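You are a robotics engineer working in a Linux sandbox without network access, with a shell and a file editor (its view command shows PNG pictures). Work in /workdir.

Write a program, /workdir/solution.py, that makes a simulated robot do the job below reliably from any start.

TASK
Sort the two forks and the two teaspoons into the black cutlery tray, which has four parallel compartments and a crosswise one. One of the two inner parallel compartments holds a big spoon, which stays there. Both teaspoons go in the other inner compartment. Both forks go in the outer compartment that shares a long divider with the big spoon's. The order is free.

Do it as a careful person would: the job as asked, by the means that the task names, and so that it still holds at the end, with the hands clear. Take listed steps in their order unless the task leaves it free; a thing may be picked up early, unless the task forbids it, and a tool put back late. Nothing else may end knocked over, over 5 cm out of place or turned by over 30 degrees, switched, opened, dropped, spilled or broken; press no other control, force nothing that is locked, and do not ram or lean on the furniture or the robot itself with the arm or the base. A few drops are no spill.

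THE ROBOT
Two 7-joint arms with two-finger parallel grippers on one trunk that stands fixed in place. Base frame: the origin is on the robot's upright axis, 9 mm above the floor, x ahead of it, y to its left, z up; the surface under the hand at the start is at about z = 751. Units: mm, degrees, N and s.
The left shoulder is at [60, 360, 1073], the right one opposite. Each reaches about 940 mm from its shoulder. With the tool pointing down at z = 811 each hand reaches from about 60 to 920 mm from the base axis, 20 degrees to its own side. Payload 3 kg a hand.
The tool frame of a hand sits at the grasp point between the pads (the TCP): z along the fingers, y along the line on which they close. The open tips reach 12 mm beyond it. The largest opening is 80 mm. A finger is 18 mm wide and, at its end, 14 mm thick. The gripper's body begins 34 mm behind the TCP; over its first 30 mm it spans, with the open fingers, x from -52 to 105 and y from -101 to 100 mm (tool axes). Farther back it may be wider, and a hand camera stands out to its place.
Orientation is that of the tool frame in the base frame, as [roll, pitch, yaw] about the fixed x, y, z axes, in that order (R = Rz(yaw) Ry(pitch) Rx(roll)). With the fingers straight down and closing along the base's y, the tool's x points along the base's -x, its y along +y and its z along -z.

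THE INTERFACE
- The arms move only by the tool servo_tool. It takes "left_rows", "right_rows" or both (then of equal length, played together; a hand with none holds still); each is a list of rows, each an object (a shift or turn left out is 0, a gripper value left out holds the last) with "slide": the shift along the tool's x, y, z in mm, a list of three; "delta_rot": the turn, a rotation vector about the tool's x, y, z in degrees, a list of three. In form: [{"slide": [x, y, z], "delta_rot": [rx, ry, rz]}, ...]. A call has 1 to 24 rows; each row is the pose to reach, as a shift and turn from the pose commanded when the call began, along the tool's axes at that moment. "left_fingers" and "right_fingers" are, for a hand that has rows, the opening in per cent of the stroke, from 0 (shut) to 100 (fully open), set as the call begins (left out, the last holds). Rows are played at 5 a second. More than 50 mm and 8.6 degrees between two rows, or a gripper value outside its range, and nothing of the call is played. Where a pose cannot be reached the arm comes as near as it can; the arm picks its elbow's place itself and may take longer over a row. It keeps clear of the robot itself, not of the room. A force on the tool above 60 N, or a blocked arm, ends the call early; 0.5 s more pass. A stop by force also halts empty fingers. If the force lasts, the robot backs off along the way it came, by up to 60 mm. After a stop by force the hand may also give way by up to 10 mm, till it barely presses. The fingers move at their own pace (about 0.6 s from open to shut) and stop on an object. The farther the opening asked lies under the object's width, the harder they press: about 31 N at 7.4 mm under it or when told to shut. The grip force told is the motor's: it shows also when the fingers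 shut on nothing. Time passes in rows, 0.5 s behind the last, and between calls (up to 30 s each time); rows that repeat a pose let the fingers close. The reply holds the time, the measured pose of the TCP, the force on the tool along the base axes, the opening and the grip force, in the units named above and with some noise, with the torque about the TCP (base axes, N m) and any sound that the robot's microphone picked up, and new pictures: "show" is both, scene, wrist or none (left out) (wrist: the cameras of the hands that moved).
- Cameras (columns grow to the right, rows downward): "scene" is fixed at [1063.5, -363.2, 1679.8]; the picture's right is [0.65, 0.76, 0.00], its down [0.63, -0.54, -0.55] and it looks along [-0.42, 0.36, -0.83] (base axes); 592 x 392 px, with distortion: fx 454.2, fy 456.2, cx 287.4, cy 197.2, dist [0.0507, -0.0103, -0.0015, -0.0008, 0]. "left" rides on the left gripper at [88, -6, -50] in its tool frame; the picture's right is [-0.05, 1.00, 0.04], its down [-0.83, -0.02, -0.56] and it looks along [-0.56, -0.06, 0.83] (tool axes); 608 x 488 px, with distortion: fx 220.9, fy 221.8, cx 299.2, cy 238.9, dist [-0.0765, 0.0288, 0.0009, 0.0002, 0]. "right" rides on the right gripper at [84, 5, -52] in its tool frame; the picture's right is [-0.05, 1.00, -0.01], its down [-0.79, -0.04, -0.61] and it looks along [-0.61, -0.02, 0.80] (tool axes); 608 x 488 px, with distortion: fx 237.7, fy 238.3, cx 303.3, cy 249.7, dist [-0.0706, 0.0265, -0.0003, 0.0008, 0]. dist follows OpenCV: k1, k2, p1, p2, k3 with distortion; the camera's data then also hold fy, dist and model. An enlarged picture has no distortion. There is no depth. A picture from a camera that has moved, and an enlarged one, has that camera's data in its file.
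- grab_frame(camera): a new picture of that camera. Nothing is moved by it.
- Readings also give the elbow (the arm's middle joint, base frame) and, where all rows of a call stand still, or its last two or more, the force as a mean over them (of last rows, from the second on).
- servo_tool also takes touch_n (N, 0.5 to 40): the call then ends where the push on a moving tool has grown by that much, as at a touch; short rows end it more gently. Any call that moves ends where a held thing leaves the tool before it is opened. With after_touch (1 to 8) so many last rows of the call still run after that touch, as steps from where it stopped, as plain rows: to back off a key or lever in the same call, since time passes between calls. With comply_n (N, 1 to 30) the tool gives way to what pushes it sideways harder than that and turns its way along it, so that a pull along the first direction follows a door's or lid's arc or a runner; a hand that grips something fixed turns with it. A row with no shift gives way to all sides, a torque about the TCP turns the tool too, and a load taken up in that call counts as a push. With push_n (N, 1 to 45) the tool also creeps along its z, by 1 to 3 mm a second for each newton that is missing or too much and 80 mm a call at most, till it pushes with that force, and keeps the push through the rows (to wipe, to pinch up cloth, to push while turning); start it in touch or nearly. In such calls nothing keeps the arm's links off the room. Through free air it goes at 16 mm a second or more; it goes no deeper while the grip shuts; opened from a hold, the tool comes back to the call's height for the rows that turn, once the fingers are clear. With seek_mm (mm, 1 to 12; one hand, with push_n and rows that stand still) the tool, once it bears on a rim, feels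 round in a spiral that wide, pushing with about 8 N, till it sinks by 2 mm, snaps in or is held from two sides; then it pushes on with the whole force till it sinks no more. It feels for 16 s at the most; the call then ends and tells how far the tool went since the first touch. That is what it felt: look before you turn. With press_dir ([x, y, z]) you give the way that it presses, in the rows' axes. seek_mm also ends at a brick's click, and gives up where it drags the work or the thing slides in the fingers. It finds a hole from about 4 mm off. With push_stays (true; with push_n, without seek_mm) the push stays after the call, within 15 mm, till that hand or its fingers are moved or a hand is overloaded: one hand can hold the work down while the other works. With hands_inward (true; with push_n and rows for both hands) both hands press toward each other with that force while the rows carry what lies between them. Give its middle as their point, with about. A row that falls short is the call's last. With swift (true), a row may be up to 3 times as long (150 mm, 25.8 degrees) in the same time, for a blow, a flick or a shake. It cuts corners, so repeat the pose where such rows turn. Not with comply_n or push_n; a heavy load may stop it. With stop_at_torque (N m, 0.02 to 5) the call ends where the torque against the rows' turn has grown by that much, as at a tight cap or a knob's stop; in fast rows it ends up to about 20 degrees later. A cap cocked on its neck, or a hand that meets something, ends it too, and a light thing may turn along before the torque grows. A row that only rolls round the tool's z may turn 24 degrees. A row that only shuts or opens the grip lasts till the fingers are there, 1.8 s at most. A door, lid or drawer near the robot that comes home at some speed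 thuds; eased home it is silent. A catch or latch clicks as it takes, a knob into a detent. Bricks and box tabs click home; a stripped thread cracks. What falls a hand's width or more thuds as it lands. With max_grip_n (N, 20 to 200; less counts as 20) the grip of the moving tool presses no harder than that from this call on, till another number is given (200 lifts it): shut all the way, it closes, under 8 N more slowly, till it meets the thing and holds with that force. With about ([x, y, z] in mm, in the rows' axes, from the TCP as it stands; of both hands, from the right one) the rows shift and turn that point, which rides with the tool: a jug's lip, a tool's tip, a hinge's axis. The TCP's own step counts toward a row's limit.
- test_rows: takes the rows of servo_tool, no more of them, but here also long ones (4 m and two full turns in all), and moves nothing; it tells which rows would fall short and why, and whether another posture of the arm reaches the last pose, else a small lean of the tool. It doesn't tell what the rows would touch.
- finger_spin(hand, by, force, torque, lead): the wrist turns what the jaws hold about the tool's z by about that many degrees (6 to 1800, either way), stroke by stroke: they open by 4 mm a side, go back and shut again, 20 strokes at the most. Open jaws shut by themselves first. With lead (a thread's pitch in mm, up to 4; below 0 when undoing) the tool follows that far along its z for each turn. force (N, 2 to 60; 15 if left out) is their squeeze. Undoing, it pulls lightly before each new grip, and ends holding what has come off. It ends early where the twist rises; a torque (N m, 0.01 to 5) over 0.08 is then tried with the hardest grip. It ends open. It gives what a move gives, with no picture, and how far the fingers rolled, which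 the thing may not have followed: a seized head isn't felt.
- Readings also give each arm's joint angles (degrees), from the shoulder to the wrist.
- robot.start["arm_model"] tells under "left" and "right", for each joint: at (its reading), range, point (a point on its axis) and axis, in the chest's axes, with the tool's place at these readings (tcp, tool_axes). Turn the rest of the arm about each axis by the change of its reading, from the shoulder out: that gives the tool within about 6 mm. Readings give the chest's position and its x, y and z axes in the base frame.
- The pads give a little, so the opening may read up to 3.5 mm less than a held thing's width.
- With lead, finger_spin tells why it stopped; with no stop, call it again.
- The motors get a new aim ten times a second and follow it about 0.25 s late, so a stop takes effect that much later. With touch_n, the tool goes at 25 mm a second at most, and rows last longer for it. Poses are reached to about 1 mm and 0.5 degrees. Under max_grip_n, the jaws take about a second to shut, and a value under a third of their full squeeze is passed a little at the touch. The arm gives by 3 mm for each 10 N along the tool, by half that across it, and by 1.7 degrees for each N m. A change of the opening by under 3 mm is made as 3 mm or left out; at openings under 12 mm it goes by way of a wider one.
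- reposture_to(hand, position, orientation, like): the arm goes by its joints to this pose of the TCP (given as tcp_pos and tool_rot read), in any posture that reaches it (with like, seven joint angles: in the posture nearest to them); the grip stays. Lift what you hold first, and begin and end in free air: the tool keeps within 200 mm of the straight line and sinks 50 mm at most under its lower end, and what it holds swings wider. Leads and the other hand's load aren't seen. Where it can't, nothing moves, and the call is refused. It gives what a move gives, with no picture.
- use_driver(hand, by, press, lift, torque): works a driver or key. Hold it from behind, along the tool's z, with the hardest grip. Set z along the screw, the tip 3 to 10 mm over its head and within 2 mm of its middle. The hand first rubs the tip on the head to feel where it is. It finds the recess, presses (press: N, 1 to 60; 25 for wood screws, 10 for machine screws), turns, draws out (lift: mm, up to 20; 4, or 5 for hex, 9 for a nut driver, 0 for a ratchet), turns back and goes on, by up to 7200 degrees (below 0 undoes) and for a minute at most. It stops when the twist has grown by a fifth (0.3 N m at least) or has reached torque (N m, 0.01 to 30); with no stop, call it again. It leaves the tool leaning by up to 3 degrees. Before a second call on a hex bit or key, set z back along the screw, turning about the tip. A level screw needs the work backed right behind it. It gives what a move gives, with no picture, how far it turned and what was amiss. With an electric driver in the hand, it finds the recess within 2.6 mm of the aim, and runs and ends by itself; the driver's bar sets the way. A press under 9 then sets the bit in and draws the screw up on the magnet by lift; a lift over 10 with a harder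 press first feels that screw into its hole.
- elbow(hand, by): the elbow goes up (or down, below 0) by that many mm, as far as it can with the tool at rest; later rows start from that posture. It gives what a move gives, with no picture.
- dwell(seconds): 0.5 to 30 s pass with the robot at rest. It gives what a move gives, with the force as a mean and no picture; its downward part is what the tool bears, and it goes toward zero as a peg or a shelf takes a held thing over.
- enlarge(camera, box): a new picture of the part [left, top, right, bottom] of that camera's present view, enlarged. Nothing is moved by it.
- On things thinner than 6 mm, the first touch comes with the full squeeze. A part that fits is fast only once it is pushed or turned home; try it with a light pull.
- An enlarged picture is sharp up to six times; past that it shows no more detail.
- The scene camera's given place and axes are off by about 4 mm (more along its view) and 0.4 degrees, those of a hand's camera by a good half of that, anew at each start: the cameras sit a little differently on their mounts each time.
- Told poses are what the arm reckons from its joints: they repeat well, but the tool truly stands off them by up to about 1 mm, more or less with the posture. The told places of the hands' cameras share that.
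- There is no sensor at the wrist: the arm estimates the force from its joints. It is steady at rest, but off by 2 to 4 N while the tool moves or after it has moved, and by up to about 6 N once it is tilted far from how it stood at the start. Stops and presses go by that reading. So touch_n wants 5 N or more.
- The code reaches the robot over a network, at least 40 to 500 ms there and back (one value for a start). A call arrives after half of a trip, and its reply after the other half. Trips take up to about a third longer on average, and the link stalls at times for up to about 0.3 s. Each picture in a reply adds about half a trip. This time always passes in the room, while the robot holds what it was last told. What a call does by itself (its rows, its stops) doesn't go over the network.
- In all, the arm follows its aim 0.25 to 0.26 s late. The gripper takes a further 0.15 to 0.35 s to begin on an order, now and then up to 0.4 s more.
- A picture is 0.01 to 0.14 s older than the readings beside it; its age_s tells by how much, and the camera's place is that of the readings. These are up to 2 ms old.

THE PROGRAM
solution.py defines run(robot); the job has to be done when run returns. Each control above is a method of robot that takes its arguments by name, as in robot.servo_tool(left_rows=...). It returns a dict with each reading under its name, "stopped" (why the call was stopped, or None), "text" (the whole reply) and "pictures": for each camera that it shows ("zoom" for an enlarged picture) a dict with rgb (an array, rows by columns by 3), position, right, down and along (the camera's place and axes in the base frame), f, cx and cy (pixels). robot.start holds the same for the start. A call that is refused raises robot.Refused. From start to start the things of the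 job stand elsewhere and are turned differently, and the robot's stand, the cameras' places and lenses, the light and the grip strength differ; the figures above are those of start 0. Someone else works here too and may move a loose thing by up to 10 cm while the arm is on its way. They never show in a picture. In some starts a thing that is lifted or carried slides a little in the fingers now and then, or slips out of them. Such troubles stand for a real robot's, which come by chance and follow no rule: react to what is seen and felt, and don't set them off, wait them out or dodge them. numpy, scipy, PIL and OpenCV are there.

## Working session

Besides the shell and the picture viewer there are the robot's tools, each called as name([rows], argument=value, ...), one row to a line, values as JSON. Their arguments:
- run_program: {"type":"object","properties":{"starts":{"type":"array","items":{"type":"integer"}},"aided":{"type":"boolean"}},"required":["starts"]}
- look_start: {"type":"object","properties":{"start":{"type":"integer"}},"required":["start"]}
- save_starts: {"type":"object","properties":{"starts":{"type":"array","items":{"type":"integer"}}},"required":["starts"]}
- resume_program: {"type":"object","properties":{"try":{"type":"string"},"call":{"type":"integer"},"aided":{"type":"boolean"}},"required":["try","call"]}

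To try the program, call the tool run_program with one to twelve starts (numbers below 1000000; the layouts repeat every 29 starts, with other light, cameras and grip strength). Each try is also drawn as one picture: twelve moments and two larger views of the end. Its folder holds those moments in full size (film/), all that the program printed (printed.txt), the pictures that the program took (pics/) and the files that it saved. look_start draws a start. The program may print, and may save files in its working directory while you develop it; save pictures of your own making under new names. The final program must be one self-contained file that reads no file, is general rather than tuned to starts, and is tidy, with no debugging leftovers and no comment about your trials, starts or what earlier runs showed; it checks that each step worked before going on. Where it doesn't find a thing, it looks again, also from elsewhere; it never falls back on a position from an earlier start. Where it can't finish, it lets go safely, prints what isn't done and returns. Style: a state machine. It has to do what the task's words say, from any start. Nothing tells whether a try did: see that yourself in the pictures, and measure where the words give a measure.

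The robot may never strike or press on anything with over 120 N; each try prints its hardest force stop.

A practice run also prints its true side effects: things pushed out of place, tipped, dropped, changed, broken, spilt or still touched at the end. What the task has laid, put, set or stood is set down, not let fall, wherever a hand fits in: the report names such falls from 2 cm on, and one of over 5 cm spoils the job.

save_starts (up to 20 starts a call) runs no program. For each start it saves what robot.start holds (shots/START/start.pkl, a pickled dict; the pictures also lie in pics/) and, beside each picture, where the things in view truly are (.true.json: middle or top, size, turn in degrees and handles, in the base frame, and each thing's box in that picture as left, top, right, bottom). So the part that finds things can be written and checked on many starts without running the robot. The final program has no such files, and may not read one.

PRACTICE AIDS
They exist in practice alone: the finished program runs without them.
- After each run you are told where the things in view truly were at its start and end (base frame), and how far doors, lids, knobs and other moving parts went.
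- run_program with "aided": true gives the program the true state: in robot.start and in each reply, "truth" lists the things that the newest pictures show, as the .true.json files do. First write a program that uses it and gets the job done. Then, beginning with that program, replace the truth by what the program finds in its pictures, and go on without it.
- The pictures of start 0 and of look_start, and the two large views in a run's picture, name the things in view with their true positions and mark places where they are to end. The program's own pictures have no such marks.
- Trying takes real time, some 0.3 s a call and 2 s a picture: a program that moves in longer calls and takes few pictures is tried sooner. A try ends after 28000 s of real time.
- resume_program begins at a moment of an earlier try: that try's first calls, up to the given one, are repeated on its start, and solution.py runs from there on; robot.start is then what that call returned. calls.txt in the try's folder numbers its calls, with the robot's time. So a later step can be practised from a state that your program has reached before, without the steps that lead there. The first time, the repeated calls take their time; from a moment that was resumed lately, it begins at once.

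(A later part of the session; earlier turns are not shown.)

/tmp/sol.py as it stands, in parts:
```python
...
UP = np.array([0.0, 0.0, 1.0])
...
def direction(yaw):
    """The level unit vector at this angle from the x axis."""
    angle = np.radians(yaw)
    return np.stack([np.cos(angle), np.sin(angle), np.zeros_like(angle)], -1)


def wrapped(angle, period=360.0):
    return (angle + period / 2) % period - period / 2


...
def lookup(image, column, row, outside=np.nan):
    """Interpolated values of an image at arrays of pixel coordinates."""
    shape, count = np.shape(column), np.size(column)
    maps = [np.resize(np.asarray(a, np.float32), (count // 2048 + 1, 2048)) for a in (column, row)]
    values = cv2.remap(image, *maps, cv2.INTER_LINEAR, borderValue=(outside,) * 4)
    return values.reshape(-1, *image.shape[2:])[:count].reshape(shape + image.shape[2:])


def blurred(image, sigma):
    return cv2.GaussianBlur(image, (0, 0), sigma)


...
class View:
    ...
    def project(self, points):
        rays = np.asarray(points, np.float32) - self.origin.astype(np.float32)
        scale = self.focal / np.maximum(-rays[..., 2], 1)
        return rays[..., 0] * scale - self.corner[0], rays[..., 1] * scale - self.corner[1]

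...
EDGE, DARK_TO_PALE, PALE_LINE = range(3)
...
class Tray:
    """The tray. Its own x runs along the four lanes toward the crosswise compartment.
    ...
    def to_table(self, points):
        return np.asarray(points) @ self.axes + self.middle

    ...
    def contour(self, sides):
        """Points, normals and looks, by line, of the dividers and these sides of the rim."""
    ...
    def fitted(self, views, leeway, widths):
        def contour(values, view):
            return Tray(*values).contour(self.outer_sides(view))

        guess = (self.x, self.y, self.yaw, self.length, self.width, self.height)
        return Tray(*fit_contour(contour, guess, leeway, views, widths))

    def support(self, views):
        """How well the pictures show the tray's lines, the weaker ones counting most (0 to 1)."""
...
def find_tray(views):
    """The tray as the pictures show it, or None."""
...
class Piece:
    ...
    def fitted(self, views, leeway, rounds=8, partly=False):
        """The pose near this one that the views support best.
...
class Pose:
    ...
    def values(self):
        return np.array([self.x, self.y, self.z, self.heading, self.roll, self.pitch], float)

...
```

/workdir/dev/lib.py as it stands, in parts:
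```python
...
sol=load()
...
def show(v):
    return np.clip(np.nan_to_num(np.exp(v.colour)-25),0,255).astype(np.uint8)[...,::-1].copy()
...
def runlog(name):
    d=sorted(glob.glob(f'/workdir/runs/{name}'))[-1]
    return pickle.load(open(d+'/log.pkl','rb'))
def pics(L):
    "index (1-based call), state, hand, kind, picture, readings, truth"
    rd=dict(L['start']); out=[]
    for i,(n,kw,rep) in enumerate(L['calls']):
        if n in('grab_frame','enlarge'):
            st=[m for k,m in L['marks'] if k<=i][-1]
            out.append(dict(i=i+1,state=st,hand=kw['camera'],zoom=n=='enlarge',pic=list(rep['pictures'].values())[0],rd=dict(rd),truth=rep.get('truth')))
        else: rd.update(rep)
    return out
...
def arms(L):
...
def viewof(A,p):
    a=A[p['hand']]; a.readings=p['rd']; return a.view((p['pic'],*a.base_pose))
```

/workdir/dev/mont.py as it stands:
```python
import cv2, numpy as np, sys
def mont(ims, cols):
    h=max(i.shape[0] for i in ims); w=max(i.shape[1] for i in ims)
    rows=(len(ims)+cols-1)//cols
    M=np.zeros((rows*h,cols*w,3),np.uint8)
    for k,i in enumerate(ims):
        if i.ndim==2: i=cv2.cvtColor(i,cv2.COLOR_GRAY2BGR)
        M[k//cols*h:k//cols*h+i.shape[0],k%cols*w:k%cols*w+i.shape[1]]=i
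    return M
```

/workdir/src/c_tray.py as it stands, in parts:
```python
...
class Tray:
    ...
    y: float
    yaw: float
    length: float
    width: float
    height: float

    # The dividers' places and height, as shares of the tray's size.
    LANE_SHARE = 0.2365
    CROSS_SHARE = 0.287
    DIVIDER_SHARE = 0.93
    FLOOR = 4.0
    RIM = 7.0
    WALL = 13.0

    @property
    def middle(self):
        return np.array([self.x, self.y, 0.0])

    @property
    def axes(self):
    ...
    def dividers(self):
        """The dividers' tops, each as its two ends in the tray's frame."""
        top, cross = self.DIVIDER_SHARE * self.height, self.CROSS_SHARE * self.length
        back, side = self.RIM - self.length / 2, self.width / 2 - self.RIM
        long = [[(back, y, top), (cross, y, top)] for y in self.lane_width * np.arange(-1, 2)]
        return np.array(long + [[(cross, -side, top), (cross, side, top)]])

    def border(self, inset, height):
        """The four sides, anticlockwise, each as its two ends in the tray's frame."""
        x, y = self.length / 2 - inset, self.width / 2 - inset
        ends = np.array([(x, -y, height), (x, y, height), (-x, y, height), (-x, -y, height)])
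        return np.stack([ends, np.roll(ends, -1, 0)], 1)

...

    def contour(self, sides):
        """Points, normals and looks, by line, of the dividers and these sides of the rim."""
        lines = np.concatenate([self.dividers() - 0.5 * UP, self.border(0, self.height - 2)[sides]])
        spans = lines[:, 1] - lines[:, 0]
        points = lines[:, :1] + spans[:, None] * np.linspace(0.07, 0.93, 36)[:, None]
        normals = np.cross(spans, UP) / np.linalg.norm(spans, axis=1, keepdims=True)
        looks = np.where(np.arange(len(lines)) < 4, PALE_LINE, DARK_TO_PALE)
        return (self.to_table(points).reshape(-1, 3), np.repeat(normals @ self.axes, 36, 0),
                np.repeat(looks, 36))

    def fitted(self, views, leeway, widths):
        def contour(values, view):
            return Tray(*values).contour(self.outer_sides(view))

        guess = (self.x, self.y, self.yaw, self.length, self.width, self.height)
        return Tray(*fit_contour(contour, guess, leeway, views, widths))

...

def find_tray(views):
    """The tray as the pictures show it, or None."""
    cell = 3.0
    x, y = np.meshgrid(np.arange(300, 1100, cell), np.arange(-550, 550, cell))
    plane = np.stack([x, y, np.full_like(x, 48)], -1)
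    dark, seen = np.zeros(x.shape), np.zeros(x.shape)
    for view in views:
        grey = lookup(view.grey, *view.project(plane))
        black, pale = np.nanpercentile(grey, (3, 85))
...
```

run_program(starts=[1,2,6,12,13,17], aided=true)

```text
start 1: the program ran to its end; ended at 224 s after 128 calls; force stops 0; side effects: none; picture: runs/008_start1/film.png
truly, at the start (base frame, mm): fork middle [654.0, 214.0, 767.0], turned -8.0 degrees; cutlery tray top [533.0, -90.0, 760.0], turned 1.0 degrees; fork middle [669.0, 333.0, 767.0], turned -129.0 degrees; teaspoon middle [641.0, -408.0, 762.0], turned 128.0 degrees; cutlery tray top [674.0, -89.0, 760.0], turned 1.0 degrees; teaspoon middle [474.0, -451.0, 762.0], turned 97.0 degrees; cutlery tray middle [639.0, -54.0, 782.0], turned 1.0 degrees; spoon middle [604.0, -89.0, 768.0], turned 91.0 degrees; bowl of chopped crab stick middle [879.0, 266.0, 792.0], turned -109.0 degrees; black caviar jar lid middle [739.0, -413.0, 760.0], turned -88.0 degrees; red caviar jar lid middle [767.0, -324.0, 760.0], turned -96.0 degrees; large square mould middle [953.0, -29.0, 781.0], turned -93.0 degrees; layered salad portion middle [954.0, -29.0, 771.0]; opened jar of black caviar middle [810.0, -469.0, 782.0], turned -141.0 degrees
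truly, at the end (base frame, mm): fork middle [532.0, -85.0, 775.0], turned 90.0 degrees; cutlery tray top [533.0, -90.0, 760.0], turned 1.0 degrees; fork middle [532.0, -84.0, 771.0], turned 91.0 degrees; teaspoon middle [676.0, -84.0, 767.0], turned -90.0 degrees; cutlery tray top [674.0, -89.0, 760.0], turned 1.0 degrees; teaspoon middle [678.0, -85.0, 770.0], turned -88.0 degrees; black caviar jar lid middle [739.0, -413.0, 760.0], turned -88.0 degrees; opened jar of black caviar middle [810.0, -469.0, 782.0], turned -141.0 degrees; red caviar jar lid middle [767.0, -324.0, 760.0], turned -96.0 degrees
ST iagcmdT iagcmdT iagcmdT iagcmdT F

start 2: the program ran to its end; ended at 131 s after 77 calls; force stops 0; side effects: none; picture: runs/008_start2/film.png
truly, at the start (base frame, mm): fork middle [610.0, 256.0, 776.0], turned -169.0 degrees; cutlery tray top [705.0, -87.0, 770.0], turned 86.0 degrees; fork middle [762.0, 391.0, 776.0], turned -118.0 degrees; teaspoon middle [669.0, -227.0, 773.0], turned -131.0 degrees; cutlery tray top [714.0, 59.0, 770.0], turned 86.0 degrees; teaspoon middle [559.0, -309.0, 773.0], turned -123.0 degrees; red caviar jar lid middle [732.0, -265.0, 771.0], turned -120.0 degrees; spoon middle [710.0, -14.0, 779.0], turned 176.0 degrees; bowl of chopped crab stick middle [844.0, 332.0, 803.0], turned -140.0 degrees; cutlery tray middle [677.0, 24.0, 790.0], turned 86.0 degrees; black caviar jar lid middle [803.0, -435.0, 771.0], turned -115.0 degrees; opened jar of red caviar middle [873.0, -316.0, 793.0], turned -119.0 degrees
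truly, at the end (base frame, mm): fork middle [610.0, 256.0, 776.0], turned -169.0 degrees; cutlery tray top [705.0, -87.0, 770.0], turned 86.0 degrees; fork middle [762.0, 391.0, 776.0], turned -118.0 degrees; teaspoon middle [669.0, -227.0, 773.0], turned -131.0 degrees; cutlery tray top [714.0, 59.0, 770.0], turned 86.0 degrees; teaspoon middle [559.0, -309.0, 773.0], turned -123.0 degrees; black caviar jar lid middle [803.0, -435.0, 771.0], turned -115.0 degrees; red caviar jar lid middle [732.0, -265.0, 771.0], turned -120.0 degrees
Not done: 2 fork(s) not sorted into the tray.
Not done: 2 teaspoon(s) not sorted into the tray.
STSSTSF

start 6: the program ran to its end; ended at 352 s after 187 calls; force stops 0; side effects: none; picture: runs/008_start6/film.png
truly, at the start (base frame, mm): fork middle [740.0, 250.0, 762.0], turned 1.0 degrees; cutlery tray top [810.0, -34.0, 755.0], turned 176.0 degrees; fork middle [670.0, 352.0, 762.0], turned -159.0 degrees; teaspoon middle [761.0, -371.0, 758.0], turned 104.0 degrees; cutlery tray top [666.0, -24.0, 755.0], turned 176.0 degrees; teaspoon middle [659.0, -551.0, 758.0], turned -123.0 degrees; cutlery tray middle [700.0, -60.0, 777.0], turned 176.0 degrees; spoon middle [738.0, -29.0, 764.0], turned -94.0 degrees
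truly, at the end (base frame, mm): fork middle [740.0, 250.0, 762.0], turned 1.0 degrees; cutlery tray top [810.0, -34.0, 755.0], turned 176.0 degrees; fork middle [817.0, -26.0, 767.0], turned -93.0 degrees; teaspoon middle [666.0, -24.0, 762.0], turned -94.0 degrees; cutlery tray top [666.0, -24.0, 755.0], turned 176.0 degrees; teaspoon middle [666.0, -24.0, 766.0], turned -94.0 degrees
Not done: 1 fork(s) not sorted into the tray.
ST iagcmdT iagcmdT iagiagcmdTSTSTSF

start 12: the program ran to its end; ended at 279 s after 165 calls; force stops 0; side effects: none; picture: runs/008_start12/film.png
truly, at the start (base frame, mm): fork middle [728.0, 176.0, 767.0], turned 20.0 degrees; cutlery tray top [784.0, -78.0, 760.0], turned 177.0 degrees; fork middle [722.0, 449.0, 767.0], turned 103.0 degrees; teaspoon middle [491.0, -454.0, 763.0], turned -102.0 degrees; cutlery tray top [646.0, -71.0, 760.0], turned 177.0 degrees; teaspoon middle [595.0, -558.0, 763.0], turned 65.0 degrees; black caviar jar lid middle [740.0, -439.0, 760.0], turned -83.0 degrees; bowl of chopped crab stick middle [909.0, 190.0, 792.0], turned -55.0 degrees; red caviar jar lid middle [784.0, -363.0, 760.0], turned -80.0 degrees; cutlery tray middle [679.0, -104.0, 782.0], turned 177.0 degrees; bowl of chopped egg middle [880.0, 349.0, 792.0], turned -139.0 degrees; spoon middle [715.0, -75.0, 769.0], turned -93.0 degrees
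truly, at the end (base frame, mm): fork middle [797.0, -65.0, 775.0], turned -92.0 degrees; cutlery tray top [785.0, -78.0, 760.0], turned 177.0 degrees; fork middle [795.0, -66.0, 771.0], turned -93.0 degrees; teaspoon middle [645.0, -78.0, 767.0], turned -95.0 degrees; cutlery tray top [647.0, -71.0, 760.0], turned 177.0 degrees; teaspoon middle [645.0, -78.0, 771.0], turned -100.0 degrees; black caviar jar lid middle [740.0, -439.0, 760.0], turned -83.0 degrees; red caviar jar lid middle [784.0, -363.0, 760.0], turned -80.0 degrees
ST iagcmdT iagcmdT iagcmdT i ST iagcmdT F

start 13: the program ran to its end; ended at 320 s after 151 calls; force stops 0; side effects: none; picture: runs/008_start13/film.png
truly, at the start (base frame, mm): fork middle [678.0, 284.0, 764.0], turned -2.0 degrees; cutlery tray top [823.0, 34.0, 757.0], turned 179.0 degrees; fork middle [616.0, 404.0, 764.0], turned 136.0 degrees; teaspoon middle [640.0, -297.0, 760.0], turned 108.0 degrees; cutlery tray top [681.0, 35.0, 757.0], turned 179.0 degrees; teaspoon middle [705.0, -412.0, 760.0], turned -169.0 degrees; cutlery tray middle [716.0, 4.0, 779.0], turned 179.0 degrees; spoon middle [752.0, 34.0, 766.0], turned -91.0 degrees; red caviar jar lid middle [833.0, -233.0, 757.0], turned -85.0 degrees
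truly, at the end (base frame, mm): fork middle [829.0, 42.0, 772.0], turned 91.0 degrees; cutlery tray top [823.0, 34.0, 757.0], turned 179.0 degrees; fork middle [834.0, 45.0, 768.0], turned 90.0 degrees; teaspoon middle [679.0, 34.0, 764.0], turned -91.0 degrees; cutlery tray top [681.0, 35.0, 757.0], turned 179.0 degrees; teaspoon middle [672.0, 33.0, 766.0], turned -88.0 degrees
ST iagcmdT iagcmdT iagiiagcmdT iagcmdT F

start 17: the program ran to its end; ended at 212 s after 126 calls; force stops 0; side effects: none; picture: runs/008_start17/film.png
truly, at the start (base frame, mm): fork middle [711.0, 302.0, 765.0], turned 99.0 degrees; cutlery tray top [604.0, -35.0, 759.0], turned -4.0 degrees; fork middle [588.0, 470.0, 765.0], turned -158.0 degrees; teaspoon middle [586.0, -286.0, 762.0], turned -113.0 degrees; cutlery tray top [741.0, -45.0, 759.0], turned -4.0 degrees; teaspoon middle [717.0, -457.0, 762.0], turned 131.0 degrees; black caviar jar lid middle [808.0, -350.0, 760.0], turned -63.0 degrees; bowl of chopped crab stick middle [831.0, 333.0, 792.0], turned -48.0 degrees; spoon middle [672.0, -40.0, 768.0], turned 86.0 degrees; red caviar jar lid middle [835.0, -255.0, 760.0], turned -60.0 degrees; cutlery tray middle [709.0, -11.0, 782.0], turned -4.0 degrees
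truly, at the end (base frame, mm): fork middle [602.0, -30.0, 773.0], turned 86.0 degrees; cutlery tray top [604.0, -35.0, 759.0], turned -4.0 degrees; fork middle [603.0, -29.0, 770.0], turned 86.0 degrees; teaspoon middle [742.0, -39.0, 767.0], turned -97.0 degrees; cutlery tray top [741.0, -45.0, 759.0], turned -4.0 degrees; teaspoon middle [741.0, -40.0, 770.0], turned -92.0 degrees; bowl of chopped egg middle [832.0, 518.0, 792.0], turned -143.0 degrees; black caviar jar lid middle [808.0, -350.0, 760.0], turned -63.0 degrees; bowl of chopped crab stick middle [831.0, 333.0, 792.0], turned -48.0 degrees
ST iagcmdT iagcmdT iagcmdT iagcmdT F
```

```bash
cd /workdir; cut -c1-330 runs/008_start2/trace.txt; echo; grep -v STOP runs/008_start6/trace.txt | cut -c1-330 | sed -n '1,4p;25,60p'; echo; grep -v STOP runs/008_start12/trace.txt | cut -c1-330 | sed -n '1,2p;35,44p'
```

```text
   found tea(560,-308,-1 a-123 s0 L141 q0.56) tea(669,-227,-0 a-131 s1 L141 q0.52) for(762,390,1 a-118 s0 L189 q0.43) for(612,256,-3 a-169 s-1 L188 q0.41) tea(978,-28,-3 a-176 s2 L130 q0.30) 5.2s
0 SURVEY r [(765.3, [-1.6, 0.9, 1.8]), (766.8, [1.6, 0.1, -4.0])] tray 677.1 24.0 176.5 378.6 310.5 48.8 (6.8s)
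16 CHECK_TRAY r  tray 677.1 24.0 176.5 378.6 310.5 48.8 (0.4s)
22 SURVEY r [(764.9, [-2.0, 0.6, 2.0]), (765.8, [1.8, -0.1, -4.3])] (2.2s)
   found tea(560,-308,0 a-123 s2 L142 q0.56) tea(670,-227,0 a-131 s1 L142 q0.50) tea(892,-757,4 a175 s-4 L130 q0.45) for(764,390,-0 a-118 s1 L187 q0.42) for(613,255,-0 a-169 s0 L191 q0.40) for(584,-135,-3 a168 s-1 L193 q0.31) 7.2s
46 SURVEY r [(766.9, [-1.9, 0.7, 1.9]), (767.6, [1.9, -0.6, -4.7])] tray 676.1 23.3 176.5 379.5 309.6 49.0 (9.0s)
70 CHECK_TRAY r  tray 676.1 23.3 176.5 379.5 309.6 49.0 (0.5s)
76 SURVEY r [(766.9, [-1.9, 0.7, 1.9]), (767.6, [1.9, -0.6, -4.7])] tray 676.1 23.3 176.5 379.5 309.6 49.0 (0.0s)
76 FINISH r  (0.0s)

   found for(676,353,-1 a-159 s-1 L199 q0.62) for(742,250,-2 a1 s0 L204 q0.56) tea(763,-374,-4 a104 s0 L146 q0.49) tea(659,-550,-2 a-123 s0 L140 q0.48) for(577,665,-4 a-93 s-1 L189 q0.30) 6.4s
0 SURVEY r [(752.4, [0.5, 0.7, -1.5]), (753.2, [-1.2, -0.9, 0.1])] tray 700.6 -61.0 266.3 365.8 305.1 50.4 (8.0s)
   found big(738,-30,3 a-92 s-1 L188 q0.62) 2.3s
16 CHECK_TRAY r  tray 700.2 -62.0 266.4 363.8 307.2 50.4 (3.0s)
   found big(740,-29,1 a-90 s-4 L186 q0.62) tea(666,-23,6 a-94 s3 L144 q0.57) 2.2s
69 CHECK_TRAY r  tray 700.1 -61.6 266.4 364.5 306.7 50.7 (2.7s)
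75 CHOOSE r  (0.0s)
   found for(739,250,-1 a1 s1 L203 q0.60) for(671,351,-1 a-159 s-1 L209 q0.57) 1.6s
   found for(673,353,-1 a-160 s0 L208 q0.59) 0.3s
75 INSPECT l for(673,353,-0 a-160 s0 L206 q0.59) c22.3 [718 369 14 -160 0 -6] o24 True (3.6s)
82 APPROACH l  (0.1s)
85 GRASP l w23.5 felt-seen 0.0 (0.0s)
   found for(712,396,-2 a-158 s-1 L203 q0.64) for(739,250,-1 a1 s1 L203 q0.60) 1.4s
   found for(712,396,-2 a-158 s-1 L204 q0.65) 0.2s
87 INSPECT l for(712,396,-1 a-158 s0 L206 q0.64) c22.7 [756 414 14 -158 0 -6] o24 True (3.1s)
95 APPROACH l  (0.1s)
98 GRASP l w9.8 felt-seen -1.9 (0.0s)
103 CARRY l hold -47,15,-6,-1 c10.1 [819 24 19 -94 -10 -6] low27 w9.8 (0.0s)
105 AIM l  tray 700.1 -61.6 266.4 364.5 306.7 50.7 sup 0.82 700.1 -64.9 266.1 364.5 306.7 51.8 (0.0s)
106 SET_DOWN l  (0.0s)
110 CHECK_TRAY l  tray 700.1 -61.6 266.4 364.5 306.7 50.7 (0.4s)
   # 117 ODD [('right hand out of reach, approached as far as the arm can', 'row 11 (row 11: the arm would meet the other arm; short by 2')]
   # 119 ODD [('right hand out of reach, approached as far as the arm can', 'row 8 (row 8: the arm would meet the other arm; short by 24.')]
   # 121 ODD [('right hand out of reach, approached as far as the arm can', 'row 1 (row 1: the arm would meet the other arm; short by 24.')]
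   # 123 ODD [('right hand out of reach, approached as far as the arm can', 'row 7 (row 7: the arm would meet the other arm; short by 26.')]
   # 125 ODD [('right hand out of reach, approached as far as the arm can', 'row 1 (row 1: the arm would meet the other arm; short by 35.')]
   found for(745,250,-2 a1 s-0 L208 q0.51) tea(847,-384,-4 a92 s-2 L143 q0.33) 8.5s
116 SURVEY l [(750.2, [0.8, 0.5, -1.5]), (752.3, [-1.7, -1.0, 0.0])] tray 701.3 -61.0 266.4 366.9 305.9 50.9 (10.8s)
146 CHECK_TRAY l  tray 701.3 -61.0 266.4 366.9 305.9 50.9 (0.5s)
   # 153 ODD [('right hand out of reach, approached as far as the arm can', 'row 9 (row 9: the arm would meet the other arm; short by 12.')]
   # 155 ODD [('right hand out of reach, approached as far as the arm can', 'row 6 (row 6: the arm would meet the other arm; short by 14.')]
   # 157 ODD [('right hand out of reach, approached as far as the arm can', 'row 1 (row 1: the arm would meet the other arm; short by 34.')]
   found for(742,250,-0 a1 s1 L205 q0.57) tea(218,-158,2 a-76 s-1 L132 q0.36) 10.5s
152 SURVEY l [(751.1, [0.7, 0.8, -1.3]), (751.4, [-1.5, -1.0, 0.3])] tray 701.1 -61.4 266.3 364.9 304.9 52.7 (13.2s)
180 CHECK_TRAY l  tray 701.1 -61.4 266.3 364.9 304.9 52.7 (0.6s)
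186 SURVEY l [(751.1, [0.7, 0.8, -1.3]), (751.4, [-1.5, -1.0, 0.3])] tray 701.1 -61.4 266.3 364.9 304.9 52.7 (0.0s)
186 FINISH l  (0.0s)

   found tea(492,-454,-0 a-102 s-0 L139 q0.61) for(723,449,0 a104 s1 L189 q0.56) for(728,177,0 a20 s-1 L187 q0.56) tea(595,-558,1 a66 s1 L140 q0.42) 5.5s
0 SURVEY r [(754.1, [-3.7, 0.3, 4.5]), (753.9, [-2.6, -1.2, -1.1])] tray 680.4 -103.8 267.2 340.4 296.0 51.3 (7.0s)
92 SET_DOWN l  (0.0s)
   found for(797,-61,4 a-93 s2 L185 q0.64) tea(647,-76,10 a-101 s4 L139 q0.60) big(716,-77,7 a-91 s-1 L180 q0.53) 2.0s
96 CHECK_TRAY l  tray 680.7 -105.4 267.0 333.9 294.1 53.0 (2.6s)
102 CHOOSE l  (0.0s)
   found for(728,177,2 a20 s1 L187 q0.60) tea(862,12,0 a88 s4 L130 q0.36) 1.1s
   found for(729,177,2 a20 s-0 L187 q0.62) 0.3s
102 INSPECT l  (4.1s)
108 CHOOSE l  (0.0s)
   found for(727,177,-1 a20 s0 L183 q0.54) tea(799,-807,1 a-11 s-2 L147 q0.39) for(828,-834,3 a171 s-2 L202 q0.33) tea(966,-586,6 a156 s1 L140 q0.33) tea(204,145,-4 a78 s-1 L130 q0.30) 7.6s
108 SURVEY l [(755.5, [-3.7, 0.2, 4.7]), (754.5, [-2.6, -1.3, -0.8])] tray 680.8 -105.6 267.1 336.1 294.6 51.6 (9.6s)
```

```bash
cd /workdir/dev; python - <<'E'
from lib import *
ims=[]
for s,ii in((2,(18,19,22)),(6,(12,14,None))):
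    L=runlog(f'008_start{s}'); P=pics(L)
    ims+=[p['pic']['rgb'][...,::-1] for p in P if p['i'] in ii]
ims+=[[p for p in P if p['state']=='INSPECT' and p['zoom'] and p['hand']=='left'][0]['pic']['rgb'][...,::-1]]
cv2.imwrite('../view/a.png',mont(ims,3))
E
```

```text
(no output)
```

View /workdir/view/a.png

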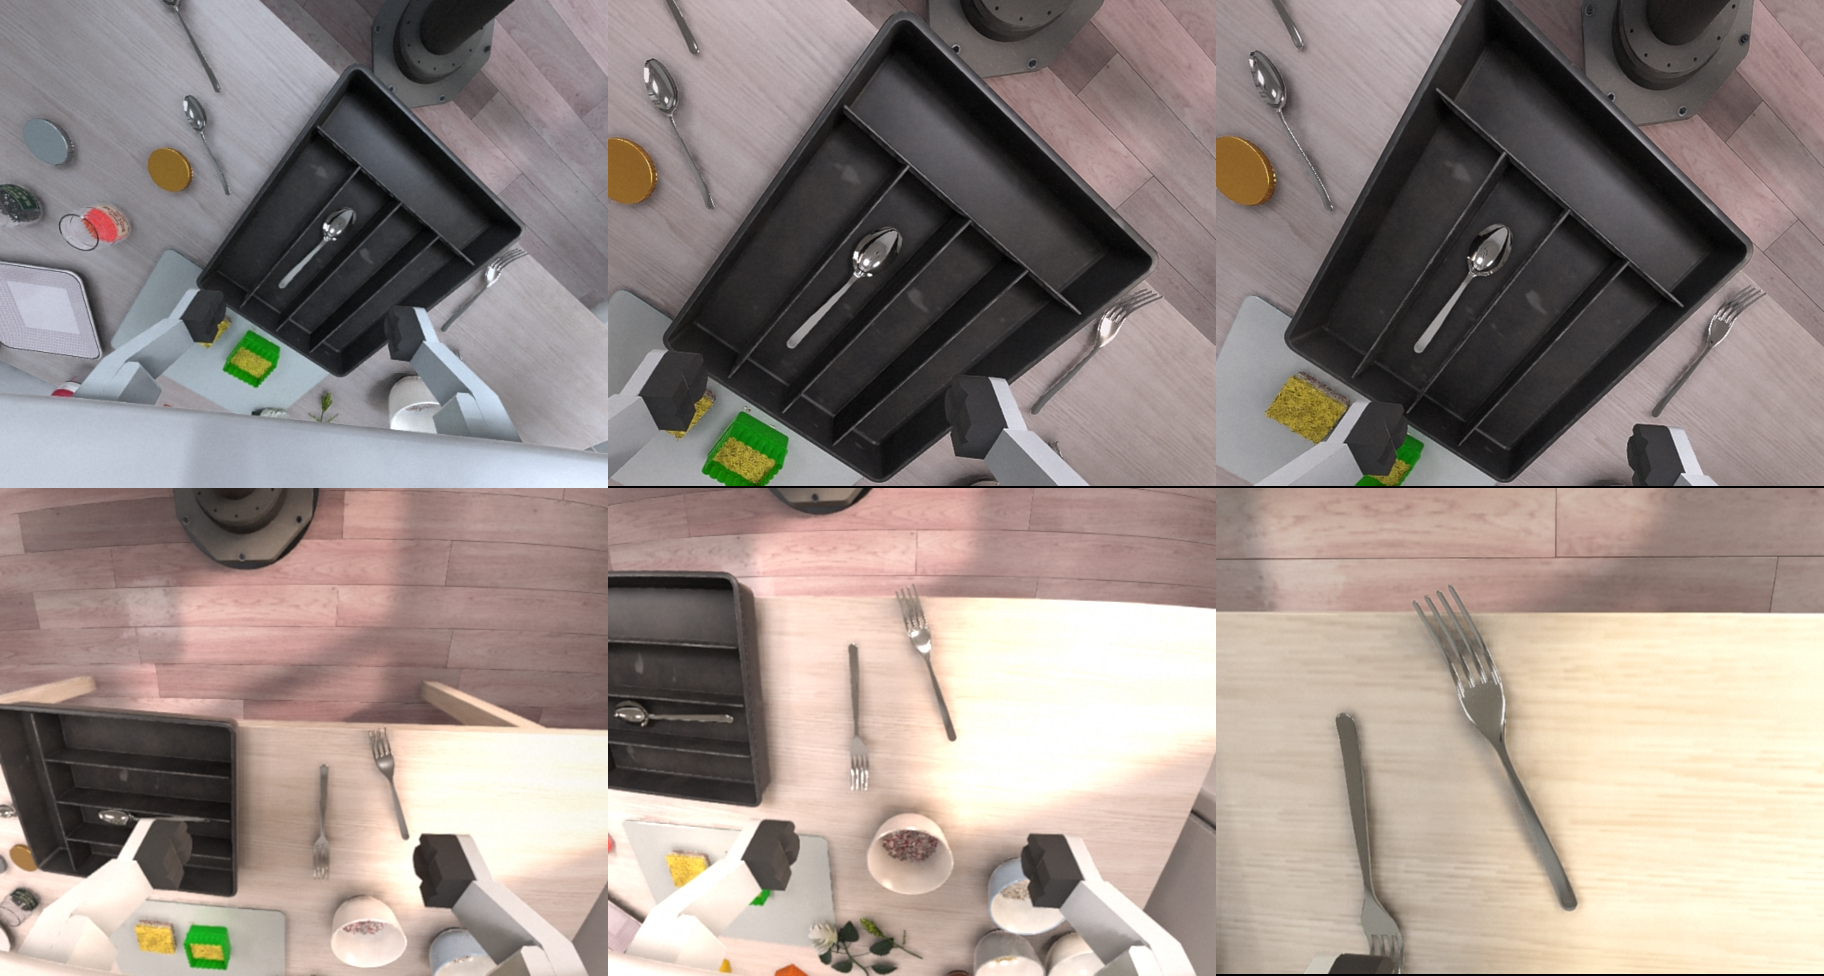

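```bash
cd /workdir; cat >> dev/lib.py <<'E'
def true_tray(L,i=None):
    for rep in ([L['start']]+[c[2] for c in L['calls']]) if i is None else [c[2] for c in L['calls'][i-1:]]:
        for t in rep.get('truth') or []:
            if t['name']=='cutlery tray' and 'centre' in t: return sol.Tray(*t['centre'][:2],t['yaw']+90,t['size'][1],t['size'][0],t['size'][2]),t['foot_top_z'][0]
def tv(t): return np.array(list(t.__dict__.values()))
def groups(P,state):
    "pictures of each visit of a state"
    out=[]; last=-9
    for p in P:
        if p['state']==state:
            if p['visit']!=last: out.append([])
            out[-1].append(p); last=p['visit']
    return out
E
sed -i "s/out.append(dict(i=i+1,state=st,/out.append(dict(i=i+1,state=st,visit=[k for k,m in L['marks'] if k<=i][-1],/" dev/lib.py
cd dev; python - <<'E'
from lib import *
for s in(0,1,2,6,12,13,17):
    L=runlog(f'00[78]_start{s}'); P=pics(L); A=arms(L); T,z=true_tray(L)
    G=groups(P,'CHECK_TRAY')
    for g in (G[0],G[-1]):
        W=[viewof(A,p) for p in g if not p['zoom']]; Z=[viewof(A,p) for p in g if p['zoom']]
        o=[]
        for V in(W,Z):
            f=T.fitted(V,(15,15,4,15,15,3),(9,5,3,2,1.5)); o+=[(tv(f)-tv(T)).round(1),round(f.support(V),2)]
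        print(s,g[0]['hand'][0],sol.find_tray(W) is not None,*o)
E
```

```text
0 r True [ 1.4 -0.2  0.5 -7.4 -1.1  1. ] 0.89 [ 1.2 -0.1  0.4 -6.7 -0.7  0.5] 0.94
0 l True [ 3.4 -0.2  0.2 -7.  -0.9  0.7] 0.93 [ 3.3 -0.   0.2 -6.9 -0.9  0.7] 0.96
1 r True [-0.7  2.7 -0.7 -7.4 -2.   0.9] 0.87 [-0.7  2.7 -0.7 -6.9 -2.   0.6] 0.91
1 l True [-1.  -0.1 -0.9 -1.  -2.   1.7] 0.92 [-1.1  2.9 -0.9 -8.1 -2.6  2.3] 0.94
2 r False [ 3.5 -0.3  0.2 -6.4 -0.5  1.5] 0.53 [-0.1 -0.1  0.2 -0.3 -1.   1.8] 0.9
2 r False [ 3.4 -0.3  0.2 -7.4 -1.2  2.2] 0.53 [-0.4 -0.1  0.2 -0.8 -1.5  2.3] 0.91
6 r True [ 0.2 -1.7  0.4 -2.5 -0.8 -1.6] 0.85 [-0.1 -3.2  0.4 -6.6 -1.6 -0.8] 0.89
6 l False [ 1.  -3.2  0.2 -8.1 -2.5  0.6] 0.91 [ 0.6 -2.7  0.3 -9.4 -3.8  1.8] 0.94
12 r True [ 0.6 -1.8  0.1 -5.1 -1.1  1.8] 0.82 [ 0.6 -1.8  0.  -5.9 -1.6  2.5] 0.89
12 l True [ 1.8 -1.7  0.  -6.3 -1.2  1.5] 0.88 [ 1.8 -1.1  0.  -6.8 -1.8  2.3] 0.95
13 r True [ 1.4 -2.   0.  -3.  -1.7  1.3] 0.87 [ 1.3 -3.3  0.  -6.3 -1.7  1.6] 0.94
13 l True [-0.  -3.7  0.3 -4.4 -0.7  0.2] 0.88 [-0.  -3.3  0.3 -5.  -1.4  1.1] 0.94
17 r True [ 0.3  2.  -0.1 -3.4  0.5 -1.1] 0.92 [ 0.1  1.8 -0.1 -3.7 -0.3 -0.5] 0.95
17 l True [ 0.3  1.9 -0.3 -5.9 -1.4  0.2] 0.93 [ 0.2  2.2 -0.3 -6.4 -2.3  0.9] 0.96
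```

```bash
cd /workdir/dev; python - <<'E'
from lib import *
ims=[]
for s,k in((6,-1),(2,0)):
    L=runlog(f'00[78]_start{s}'); P=pics(L); A=arms(L); T,z=true_tray(L)
    g=groups(P,'CHECK_TRAY')[k]
    Z=[viewof(A,p) for p in g if p['zoom']]; f=T.fitted(Z,(15,15,4,15,15,3),(9,5,3,2,1.5))
    v=Z[0]; im=cv2.resize(show(v),None,fx=1.5,fy=1.5,interpolation=cv2.INTER_CUBIC); im=(255*(im/255.)**0.7).astype(np.uint8)
    pts=f.contour(np.ones(4,bool))[0]
    for x,y in zip(*v.project(pts[::2])): cv2.circle(im,(int((x+.5)*1.5*16-8),int((y+.5)*1.5*16-8)),14,(0,0,255),-1,cv2.LINE_AA,4)
    c,r=v.project(f.middle+[0,0,50]); ims.append(cv2.getRectSubPix(im,(900,900),(c*1.5,r*1.5)))
cv2.imwrite('../view/a.png',mont(ims,2))
E
```

```text
(no output)
```

View /workdir/view/a.png

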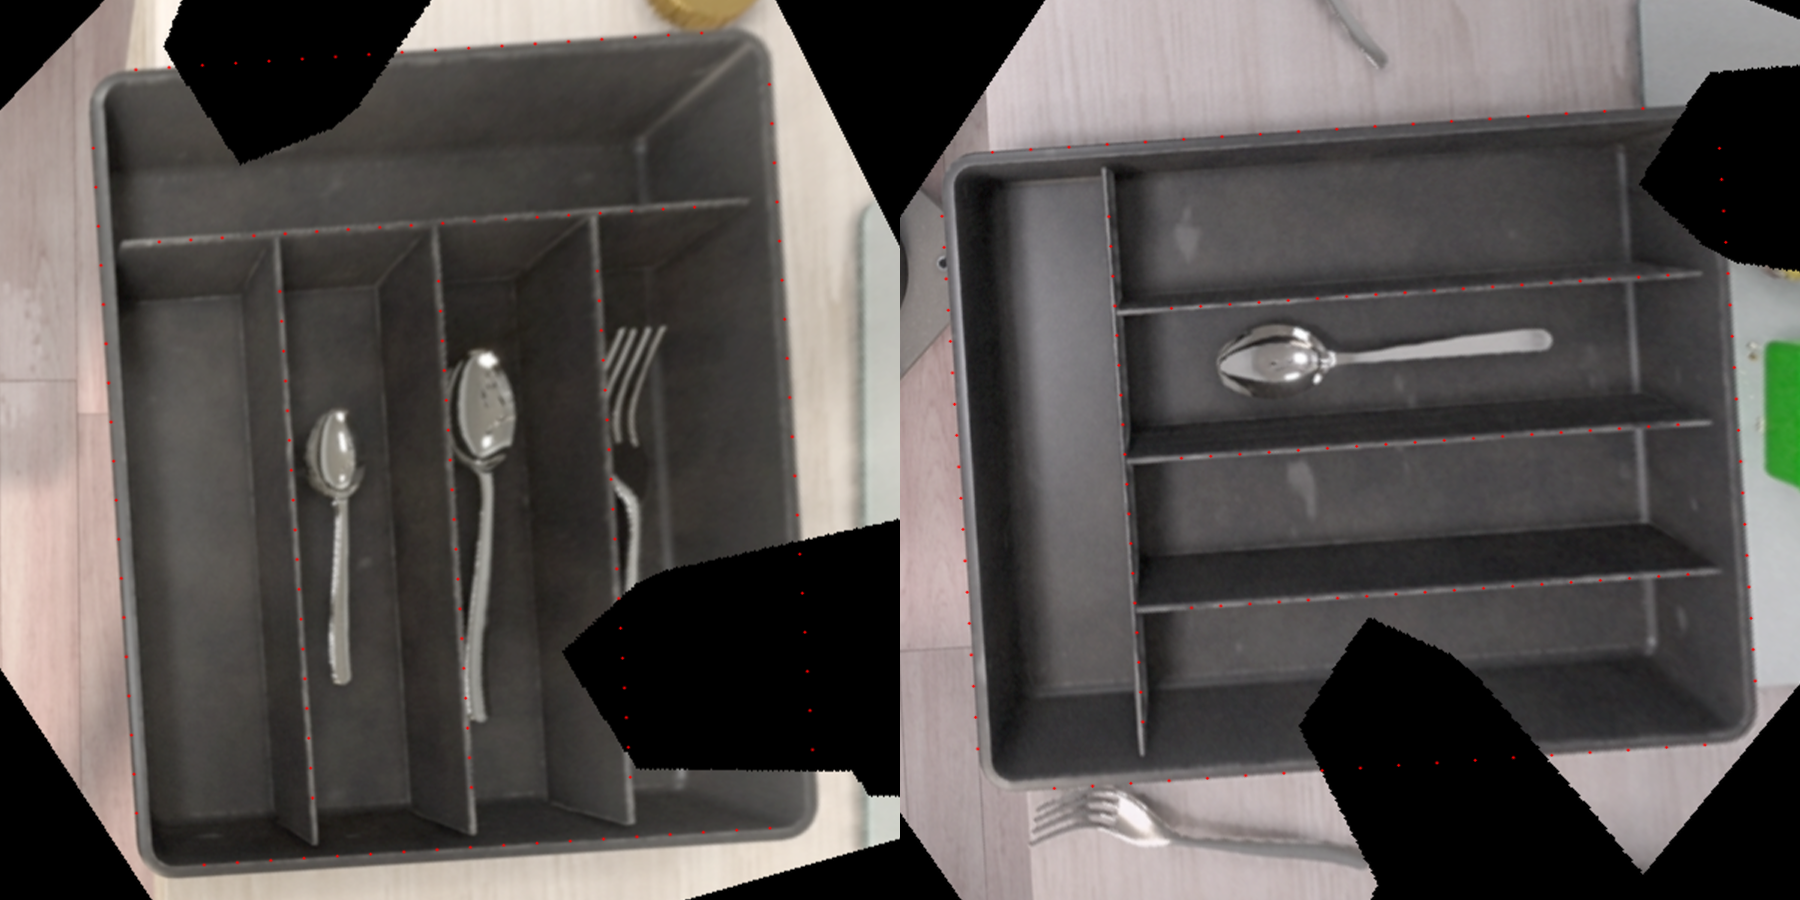

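```bash
cd /workdir/dev; cat > /tmp/t1.py <<'E'
from lib import *
# mean grey profiles across the tray's lines at the true pose
rows=[]
for s in(0,1,2,6,12,13,17):
    L=runlog(f'00[78]_start{s}'); P=pics(L); A=arms(L); T,z=true_tray(L)
    G=groups(P,'CHECK_TRAY')
    for g in (G[0],G[-1]):
        Z=[viewof(A,p) for p in g if p['zoom']]
        f=T.fitted(Z,(15,15,4,15,15,3),(9,5,3,2,1.5))
        xs=np.arange(-220,220,.25); out=[]
        pr=0
        for v in Z:
            X,Y=np.meshgrid(xs,np.linspace(-110,110,80)); g_=sol.lookup(v.grey,*v.project(f.to_table(np.stack([X,Y,np.full_like(X,f.height-2)],-1))))
            pr=pr+np.nan_to_num(np.nanmedian(np.gradient(g_,axis=1),0))*2
        pr=sol.ndimage.gaussian_filter1d(pr,2)
        pk=[(float(xs[i]),round(float(pr[i]),2)) for i in range(1,len(xs)-1) if abs(pr[i])>.025 and abs(pr[i])>=abs(pr[i-1]) and abs(pr[i])>abs(pr[i+1]) and abs(abs(xs[i])-f.length/2)<14 and pr[i]*xs[i]>0]
        back=min(pk)[0]; front=max(pk)[0]; cross=f.CROSS_SHARE*f.length
        print(s,T.length,round(front-back,1),round((cross-(front+back)/2)/(front-back),4),pk)
E
PYTHONPATH=. python /tmp/t1.py 2>/dev/null
```

```text
(no output)
```

```bash
cd /workdir/dev; PYTHONPATH=.:$PYTHONPATH python -W ignore /tmp/t1.py 2>&1 | tail -20
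```

```text
0 381.0 374.0 0.2879 [(-187.25, -0.61), (-183.25, -0.03), (180.5, 0.08), (186.75, 0.22)]
0 381.0 380.0 0.2911 [(-193.25, -0.17), (-187.0, -0.53), (-183.5, -0.03), (180.75, 0.08), (186.75, 0.24)]
1 378.0 376.5 0.2921 [(-191.75, -0.44), (-185.5, -0.16), (179.75, 0.3), (184.75, 0.3)]
1 378.0 375.8 0.2915 [(-191.25, -0.37), (-185.25, -0.13), (179.0, 0.35), (184.5, 0.33)]
2 380.0 379.2 0.2883 [(-190.0, -0.31), (-184.0, -0.13), (183.25, 0.61), (189.25, 0.22)]
2 380.0 378.8 0.2883 [(-189.75, -0.31), (-183.75, -0.13), (183.0, 0.6), (189.0, 0.2)]
6 367.0 365.5 0.2905 [(-185.5, -0.26), (-180.25, -0.17), (174.25, 0.16), (180.0, 0.33)]
6 367.0 362.5 0.2914 [(-184.25, -0.42), (-178.75, -0.32), (-175.75, -0.03), (172.5, 0.09), (178.25, 0.27)]
12 341.0 339.5 0.2914 [(-172.5, -0.34), (-167.75, -0.23), (162.0, 0.2), (167.0, 0.29)]
12 341.0 339.0 0.2918 [(-172.5, -0.41), (-167.25, -0.41), (161.5, 0.12), (166.5, 0.3)]
13 340.0 338.2 0.2902 [(-171.5, -0.31), (-167.0, -0.18), (161.25, 0.18), (166.75, 0.37)]
13 340.0 339.8 0.2915 [(-172.75, -0.48), (-167.5, -0.3), (-164.25, -0.03), (162.0, 0.15), (167.0, 0.37)]
17 336.0 337.0 0.2919 [(-171.5, -0.31), (-166.25, -0.31), (160.75, 0.16), (165.5, 0.26)]
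17 336.0 334.0 0.2907 [(-169.5, -0.35), (-164.75, -0.23), (159.5, 0.24), (164.5, 0.29)]
```

```bash
cd /workdir; python - <<'E'
s=open('src/c_tray.py').read()
s=s.replace("CROSS_SHARE = 0.287","CROSS_SHARE = 0.291").replace("RIM = 7.0","RIM = 6.0")
a=s.index("    def contour(self, sides):"); b=s.index("    def fitted(")
s=s[:a]+'''    def contour(self, sides):
        """Points, normals and looks, by line, of the dividers and these sides of the rim.

        The rim's points take turns between its outer and its inner edge.
        """
        lines = np.concatenate([self.dividers() - 0.5 * UP, self.border(0, self.height - 2)[sides]])
        spans = lines[:, 1] - lines[:, 0]
        normals = np.cross(spans, UP) / np.linalg.norm(spans, axis=1, keepdims=True)
        points = lines[:, :1] + spans[:, None] * np.linspace(0.07, 0.93, 36)[:, None]
        points[4:, ::2] += UP - self.RIM * normals[4:, None]
        looks = np.where(np.arange(len(lines)) < 4, PALE_LINE, DARK_TO_PALE)
        return (self.to_table(points).reshape(-1, 3), np.repeat(normals @ self.axes, 36, 0),
                np.repeat(looks, 36))

'''+s[b:]
a=s.index("def find_tray(")
s=s[:a]+'''def dark_rectangles(views):
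    """The darkest patches of about the tray's size, as middle, angle and the sides' lengths."""
    cell = 3.0
    x, y = np.meshgrid(np.arange(200, 1200, cell), np.arange(-650, 650, cell))
    plane = np.stack([x, y, np.full_like(x, 48)], -1)
    dark, seen = np.zeros(x.shape, np.float32), np.zeros(x.shape, np.float32)
    for view in views:
        grey = lookup(view.grey, *view.project(plane))
        black, pale = np.nanpercentile(grey, (3, 90))
        dark += np.nan_to_num(np.clip(1.4 * (pale - grey) / (pale - black), 0, 1))
        seen += np.isfinite(grey)
    dark = (blurred(dark, 1) + 0.02 * blurred(dark, 8) + 1e-4) / (blurred(seen, 1) + 0.02 * blurred(seen, 8) + 3e-4)
    broad = cv2.blur(dark, (100, 100))
    steps = np.arange(-85, 86)
    for _ in range(2):
        row, column = np.unravel_index(broad.argmax(), broad.shape)
        cv2.circle(broad, (int(column), int(row)), 50, 0, -1)

        def borders(angle):
            """The contrast, middle and length of the dark stretch along this direction."""
            places = np.add.outer(steps, 1j * steps[50:-50]) * np.exp(1j * np.radians(angle))
            slope = np.gradient(lookup(dark, column + places.real, row + places.imag, 0).mean(1))
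            gap = (steps - steps[:, None]) * cell
            contrast = (slope[:, None] - slope) * (gap > 250) * (gap < 420)
            first, last = np.unravel_index(contrast.argmax(), contrast.shape)
            return contrast.max(), (steps[first] + steps[last]) * cell / 2 * direction(angle), gap[first, last]

        angle = max(range(90), key=lambda angle: borders(angle)[0] + borders(angle + 90)[0])
        _, shifts, sides = zip(borders(angle), borders(angle + 90))
        yield plane[row, column] + sum(shifts), angle, sides


def find_tray(views, earlier=None):
    """The tray as the pictures show it, or None. earlier is how it was seen before, if it was."""
    rectangles = list(dark_rectangles(views))
    if earlier:
        rectangles.append((earlier.middle, earlier.yaw, (earlier.length, earlier.width)))
    fits = []
    for (middle, angle, sides), turn in itertools.product(rectangles, (0, 180)):
        near = sorted(views, key=lambda view: np.linalg.norm((view.origin - middle)[:2]))[:4]
        guess = Tray(*middle[:2], angle + turn + 90 * np.argmax(sides), max(sides), min(sides), 50)
        tray = guess.fitted(near, (15, 15, 4, 15, 15, 3), (8, 5, 3, 2, 2, 1.5))
        fits.append((tray.support(near), tray))
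    support, tray = max(fits, key=lambda fit: fit[0])
    DBG[:] = [round(f[0], 2) for f in fits]
    return tray if support > 0.45 else None
DBG=[]

'''
open('src/c_tray.py','w').write(s)
E
cd dev; cat > /tmp/t1.py <<'E'
from lib import *
def err(f,T):
    if f is None: return None
    d=tv(f)-tv(T); d[2]=sol.wrapped(d[2]); return ' '.join(f'{x:.1f}' for x in d)
for s in(0,1,2,6,12,13,17):
    L=runlog(f'00[78]_start{s}'); P=pics(L); A=arms(L); T,z=true_tray(L)
    G=groups(P,'CHECK_TRAY')
    for g in (G[0],G[-1]):
        W=[viewof(A,p) for p in g if not p['zoom']]; Z=[viewof(A,p) for p in g if p['zoom']]
        t=time.time(); print(s,g[0]['hand'][0],err(sol.find_tray(W),T),list(sol.DBG),'|',err(sol.find_tray(Z),T),sol.DBG,round(time.time()-t,1))
    for g in groups(P,'SURVEY'): print('   S',err(sol.find_tray([viewof(A,p) for p in g]),T),sol.DBG)
E
PYTHONPATH=.:$PYTHONPATH python /tmp/t1.py 2>&1 | tail -40
```

```text
0 r 0.9 -0.1 0.5 -8.5 -2.0 1.3 [0.48, 0.82, 0.45, 0.52] | 0.6 -0.0 0.4 -7.5 -1.4 0.7 [0.47, 0.88, 0.55, 0.5] 0.7
0 l 0.2 -0.0 0.2 -1.4 -1.7 0.8 [0.57, 0.89, 0.23, 0.19] | 0.2 0.1 0.2 -1.4 -1.5 0.7 [0.58, 0.93, 0.22, 0.19] 0.7
   S -2.4 0.3 0.3 -2.7 -2.5 1.5 [0.52, 0.88, 0.17, 0.17]
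1 r -0.7 -0.3 -0.7 -1.6 -2.5 0.8 [0.88, 0.56, 0.24, 0.24] | -0.7 -0.3 -0.7 -1.2 -2.4 0.5 [0.92, 0.56, 0.19, 0.18] 0.9
1 l -1.1 -0.2 -0.9 -1.8 -2.4 1.6 [0.91, 0.56, 0.19, 0.21] | -1.1 -0.0 -0.9 -2.4 -2.9 2.2 [0.94, 0.6, 0.22, 0.23] 0.9
   S -0.7 -0.8 -0.7 -0.6 -1.5 -0.1 [0.91, 0.58, 0.19, 0.19]
2 r 0.1 -0.1 0.2 -1.1 -1.5 1.8 [0.81, 0.55, 0.47, 0.47] | -0.0 -0.1 0.2 -1.3 -1.7 2.0 [0.9, 0.54, 0.48, 0.49] 0.8
2 r -0.0 -0.1 0.2 -2.1 -2.2 2.5 [0.81, 0.53, 0.47, 0.47] | -0.2 -0.1 0.2 -2.0 -2.2 2.4 [0.9, 0.56, 0.47, 0.49] 0.9
   S 1.0 -0.0 0.4 -1.5 -2.0 1.0 [0.81, 0.5, 0.65, 0.41]
   S 1.3 0.3 0.4 -2.6 -3.2 2.1 [0.73, 0.52, 0.15, 0.16]
   S 0.4 0.1 0.5 -1.3 -2.9 1.9 [0.8, 0.51, 0.67, 0.4]
6 r 0.4 -0.7 0.4 -1.5 -1.7 -1.4 [0.46, 0.81, 0.1, 0.16] | 0.1 -0.5 0.4 -1.5 -2.1 -0.9 [0.47, 0.89, 0.13, 0.22] 0.9
6 l 1.3 -0.4 0.2 -2.4 -2.7 0.3 [0.52, 0.88, 0.17, 0.23] | 0.9 0.1 0.3 -3.6 -3.9 1.4 [0.54, 0.92, 0.12, 0.3] 0.8
   S 1.0 -0.4 0.3 -1.8 -1.8 -0.5 [0.51, 0.89, 0.08, 0.07]
   S 1.1 -0.3 0.3 -0.7 -1.2 -1.6 [0.48, 0.83, 0.18, 0.26]
   S 1.1 -0.7 0.3 -2.4 -2.6 0.1 [0.5, 0.83, 0.06, 0.07]
12 r 0.7 0.4 0.0 -1.2 -1.8 2.3 [0.48, 0.8, 0.15, 0.18] | 0.7 0.8 0.0 -0.7 -1.8 2.4 [0.54, 0.89, 0.18, 0.19] 0.7
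12 l 1.8 1.1 0.0 -1.0 -1.7 1.9 [0.54, 0.84, 0.15, 0.84] | 2.0 1.6 0.0 -1.2 -1.8 2.2 [0.55, 0.93, 0.23, 0.37] 0.7
   S 1.1 0.8 0.2 -0.2 -1.2 1.6 [0.55, 0.85, 0.07, 0.06]
   S 1.8 0.3 0.1 -0.5 -2.2 2.4 [0.48, 0.76, 0.21, 0.28]
13 r 1.2 -1.5 0.0 -3.0 -3.1 1.9 [0.48, 0.82, 0.1, 0.16] | 1.2 -0.9 0.0 -1.8 -2.9 2.0 [0.56, 0.93, 0.11, 0.16] 0.6
13 l -0.1 -0.9 0.3 0.8 -1.4 0.5 [0.58, 0.85, 0.19, 0.25] | -0.0 -0.6 0.3 0.3 -1.8 1.0 [0.55, 0.94, 0.19, 0.3] 0.8
   S 0.2 -1.2 0.3 -1.0 -2.5 1.4 [0.54, 0.88, 0.12, 0.19]
17 r 0.0 -0.8 -0.0 1.8 -0.2 -0.9 [0.91, 0.6, 0.91, 0.6] | -0.2 -1.0 -0.0 1.6 -0.7 -0.5 [0.94, 0.6, 0.22, 0.15] 0.9
17 l 0.1 -0.7 -0.3 -0.5 -1.6 0.0 [0.93, 0.59, 0.35, 0.24] | -0.0 -0.4 -0.3 -1.1 -2.3 0.7 [0.95, 0.62, 0.36, 0.25] 0.8
   S -1.4 -0.6 -0.2 -1.1 -2.4 0.7 [0.91, 0.62, 0.22, 0.27]
```

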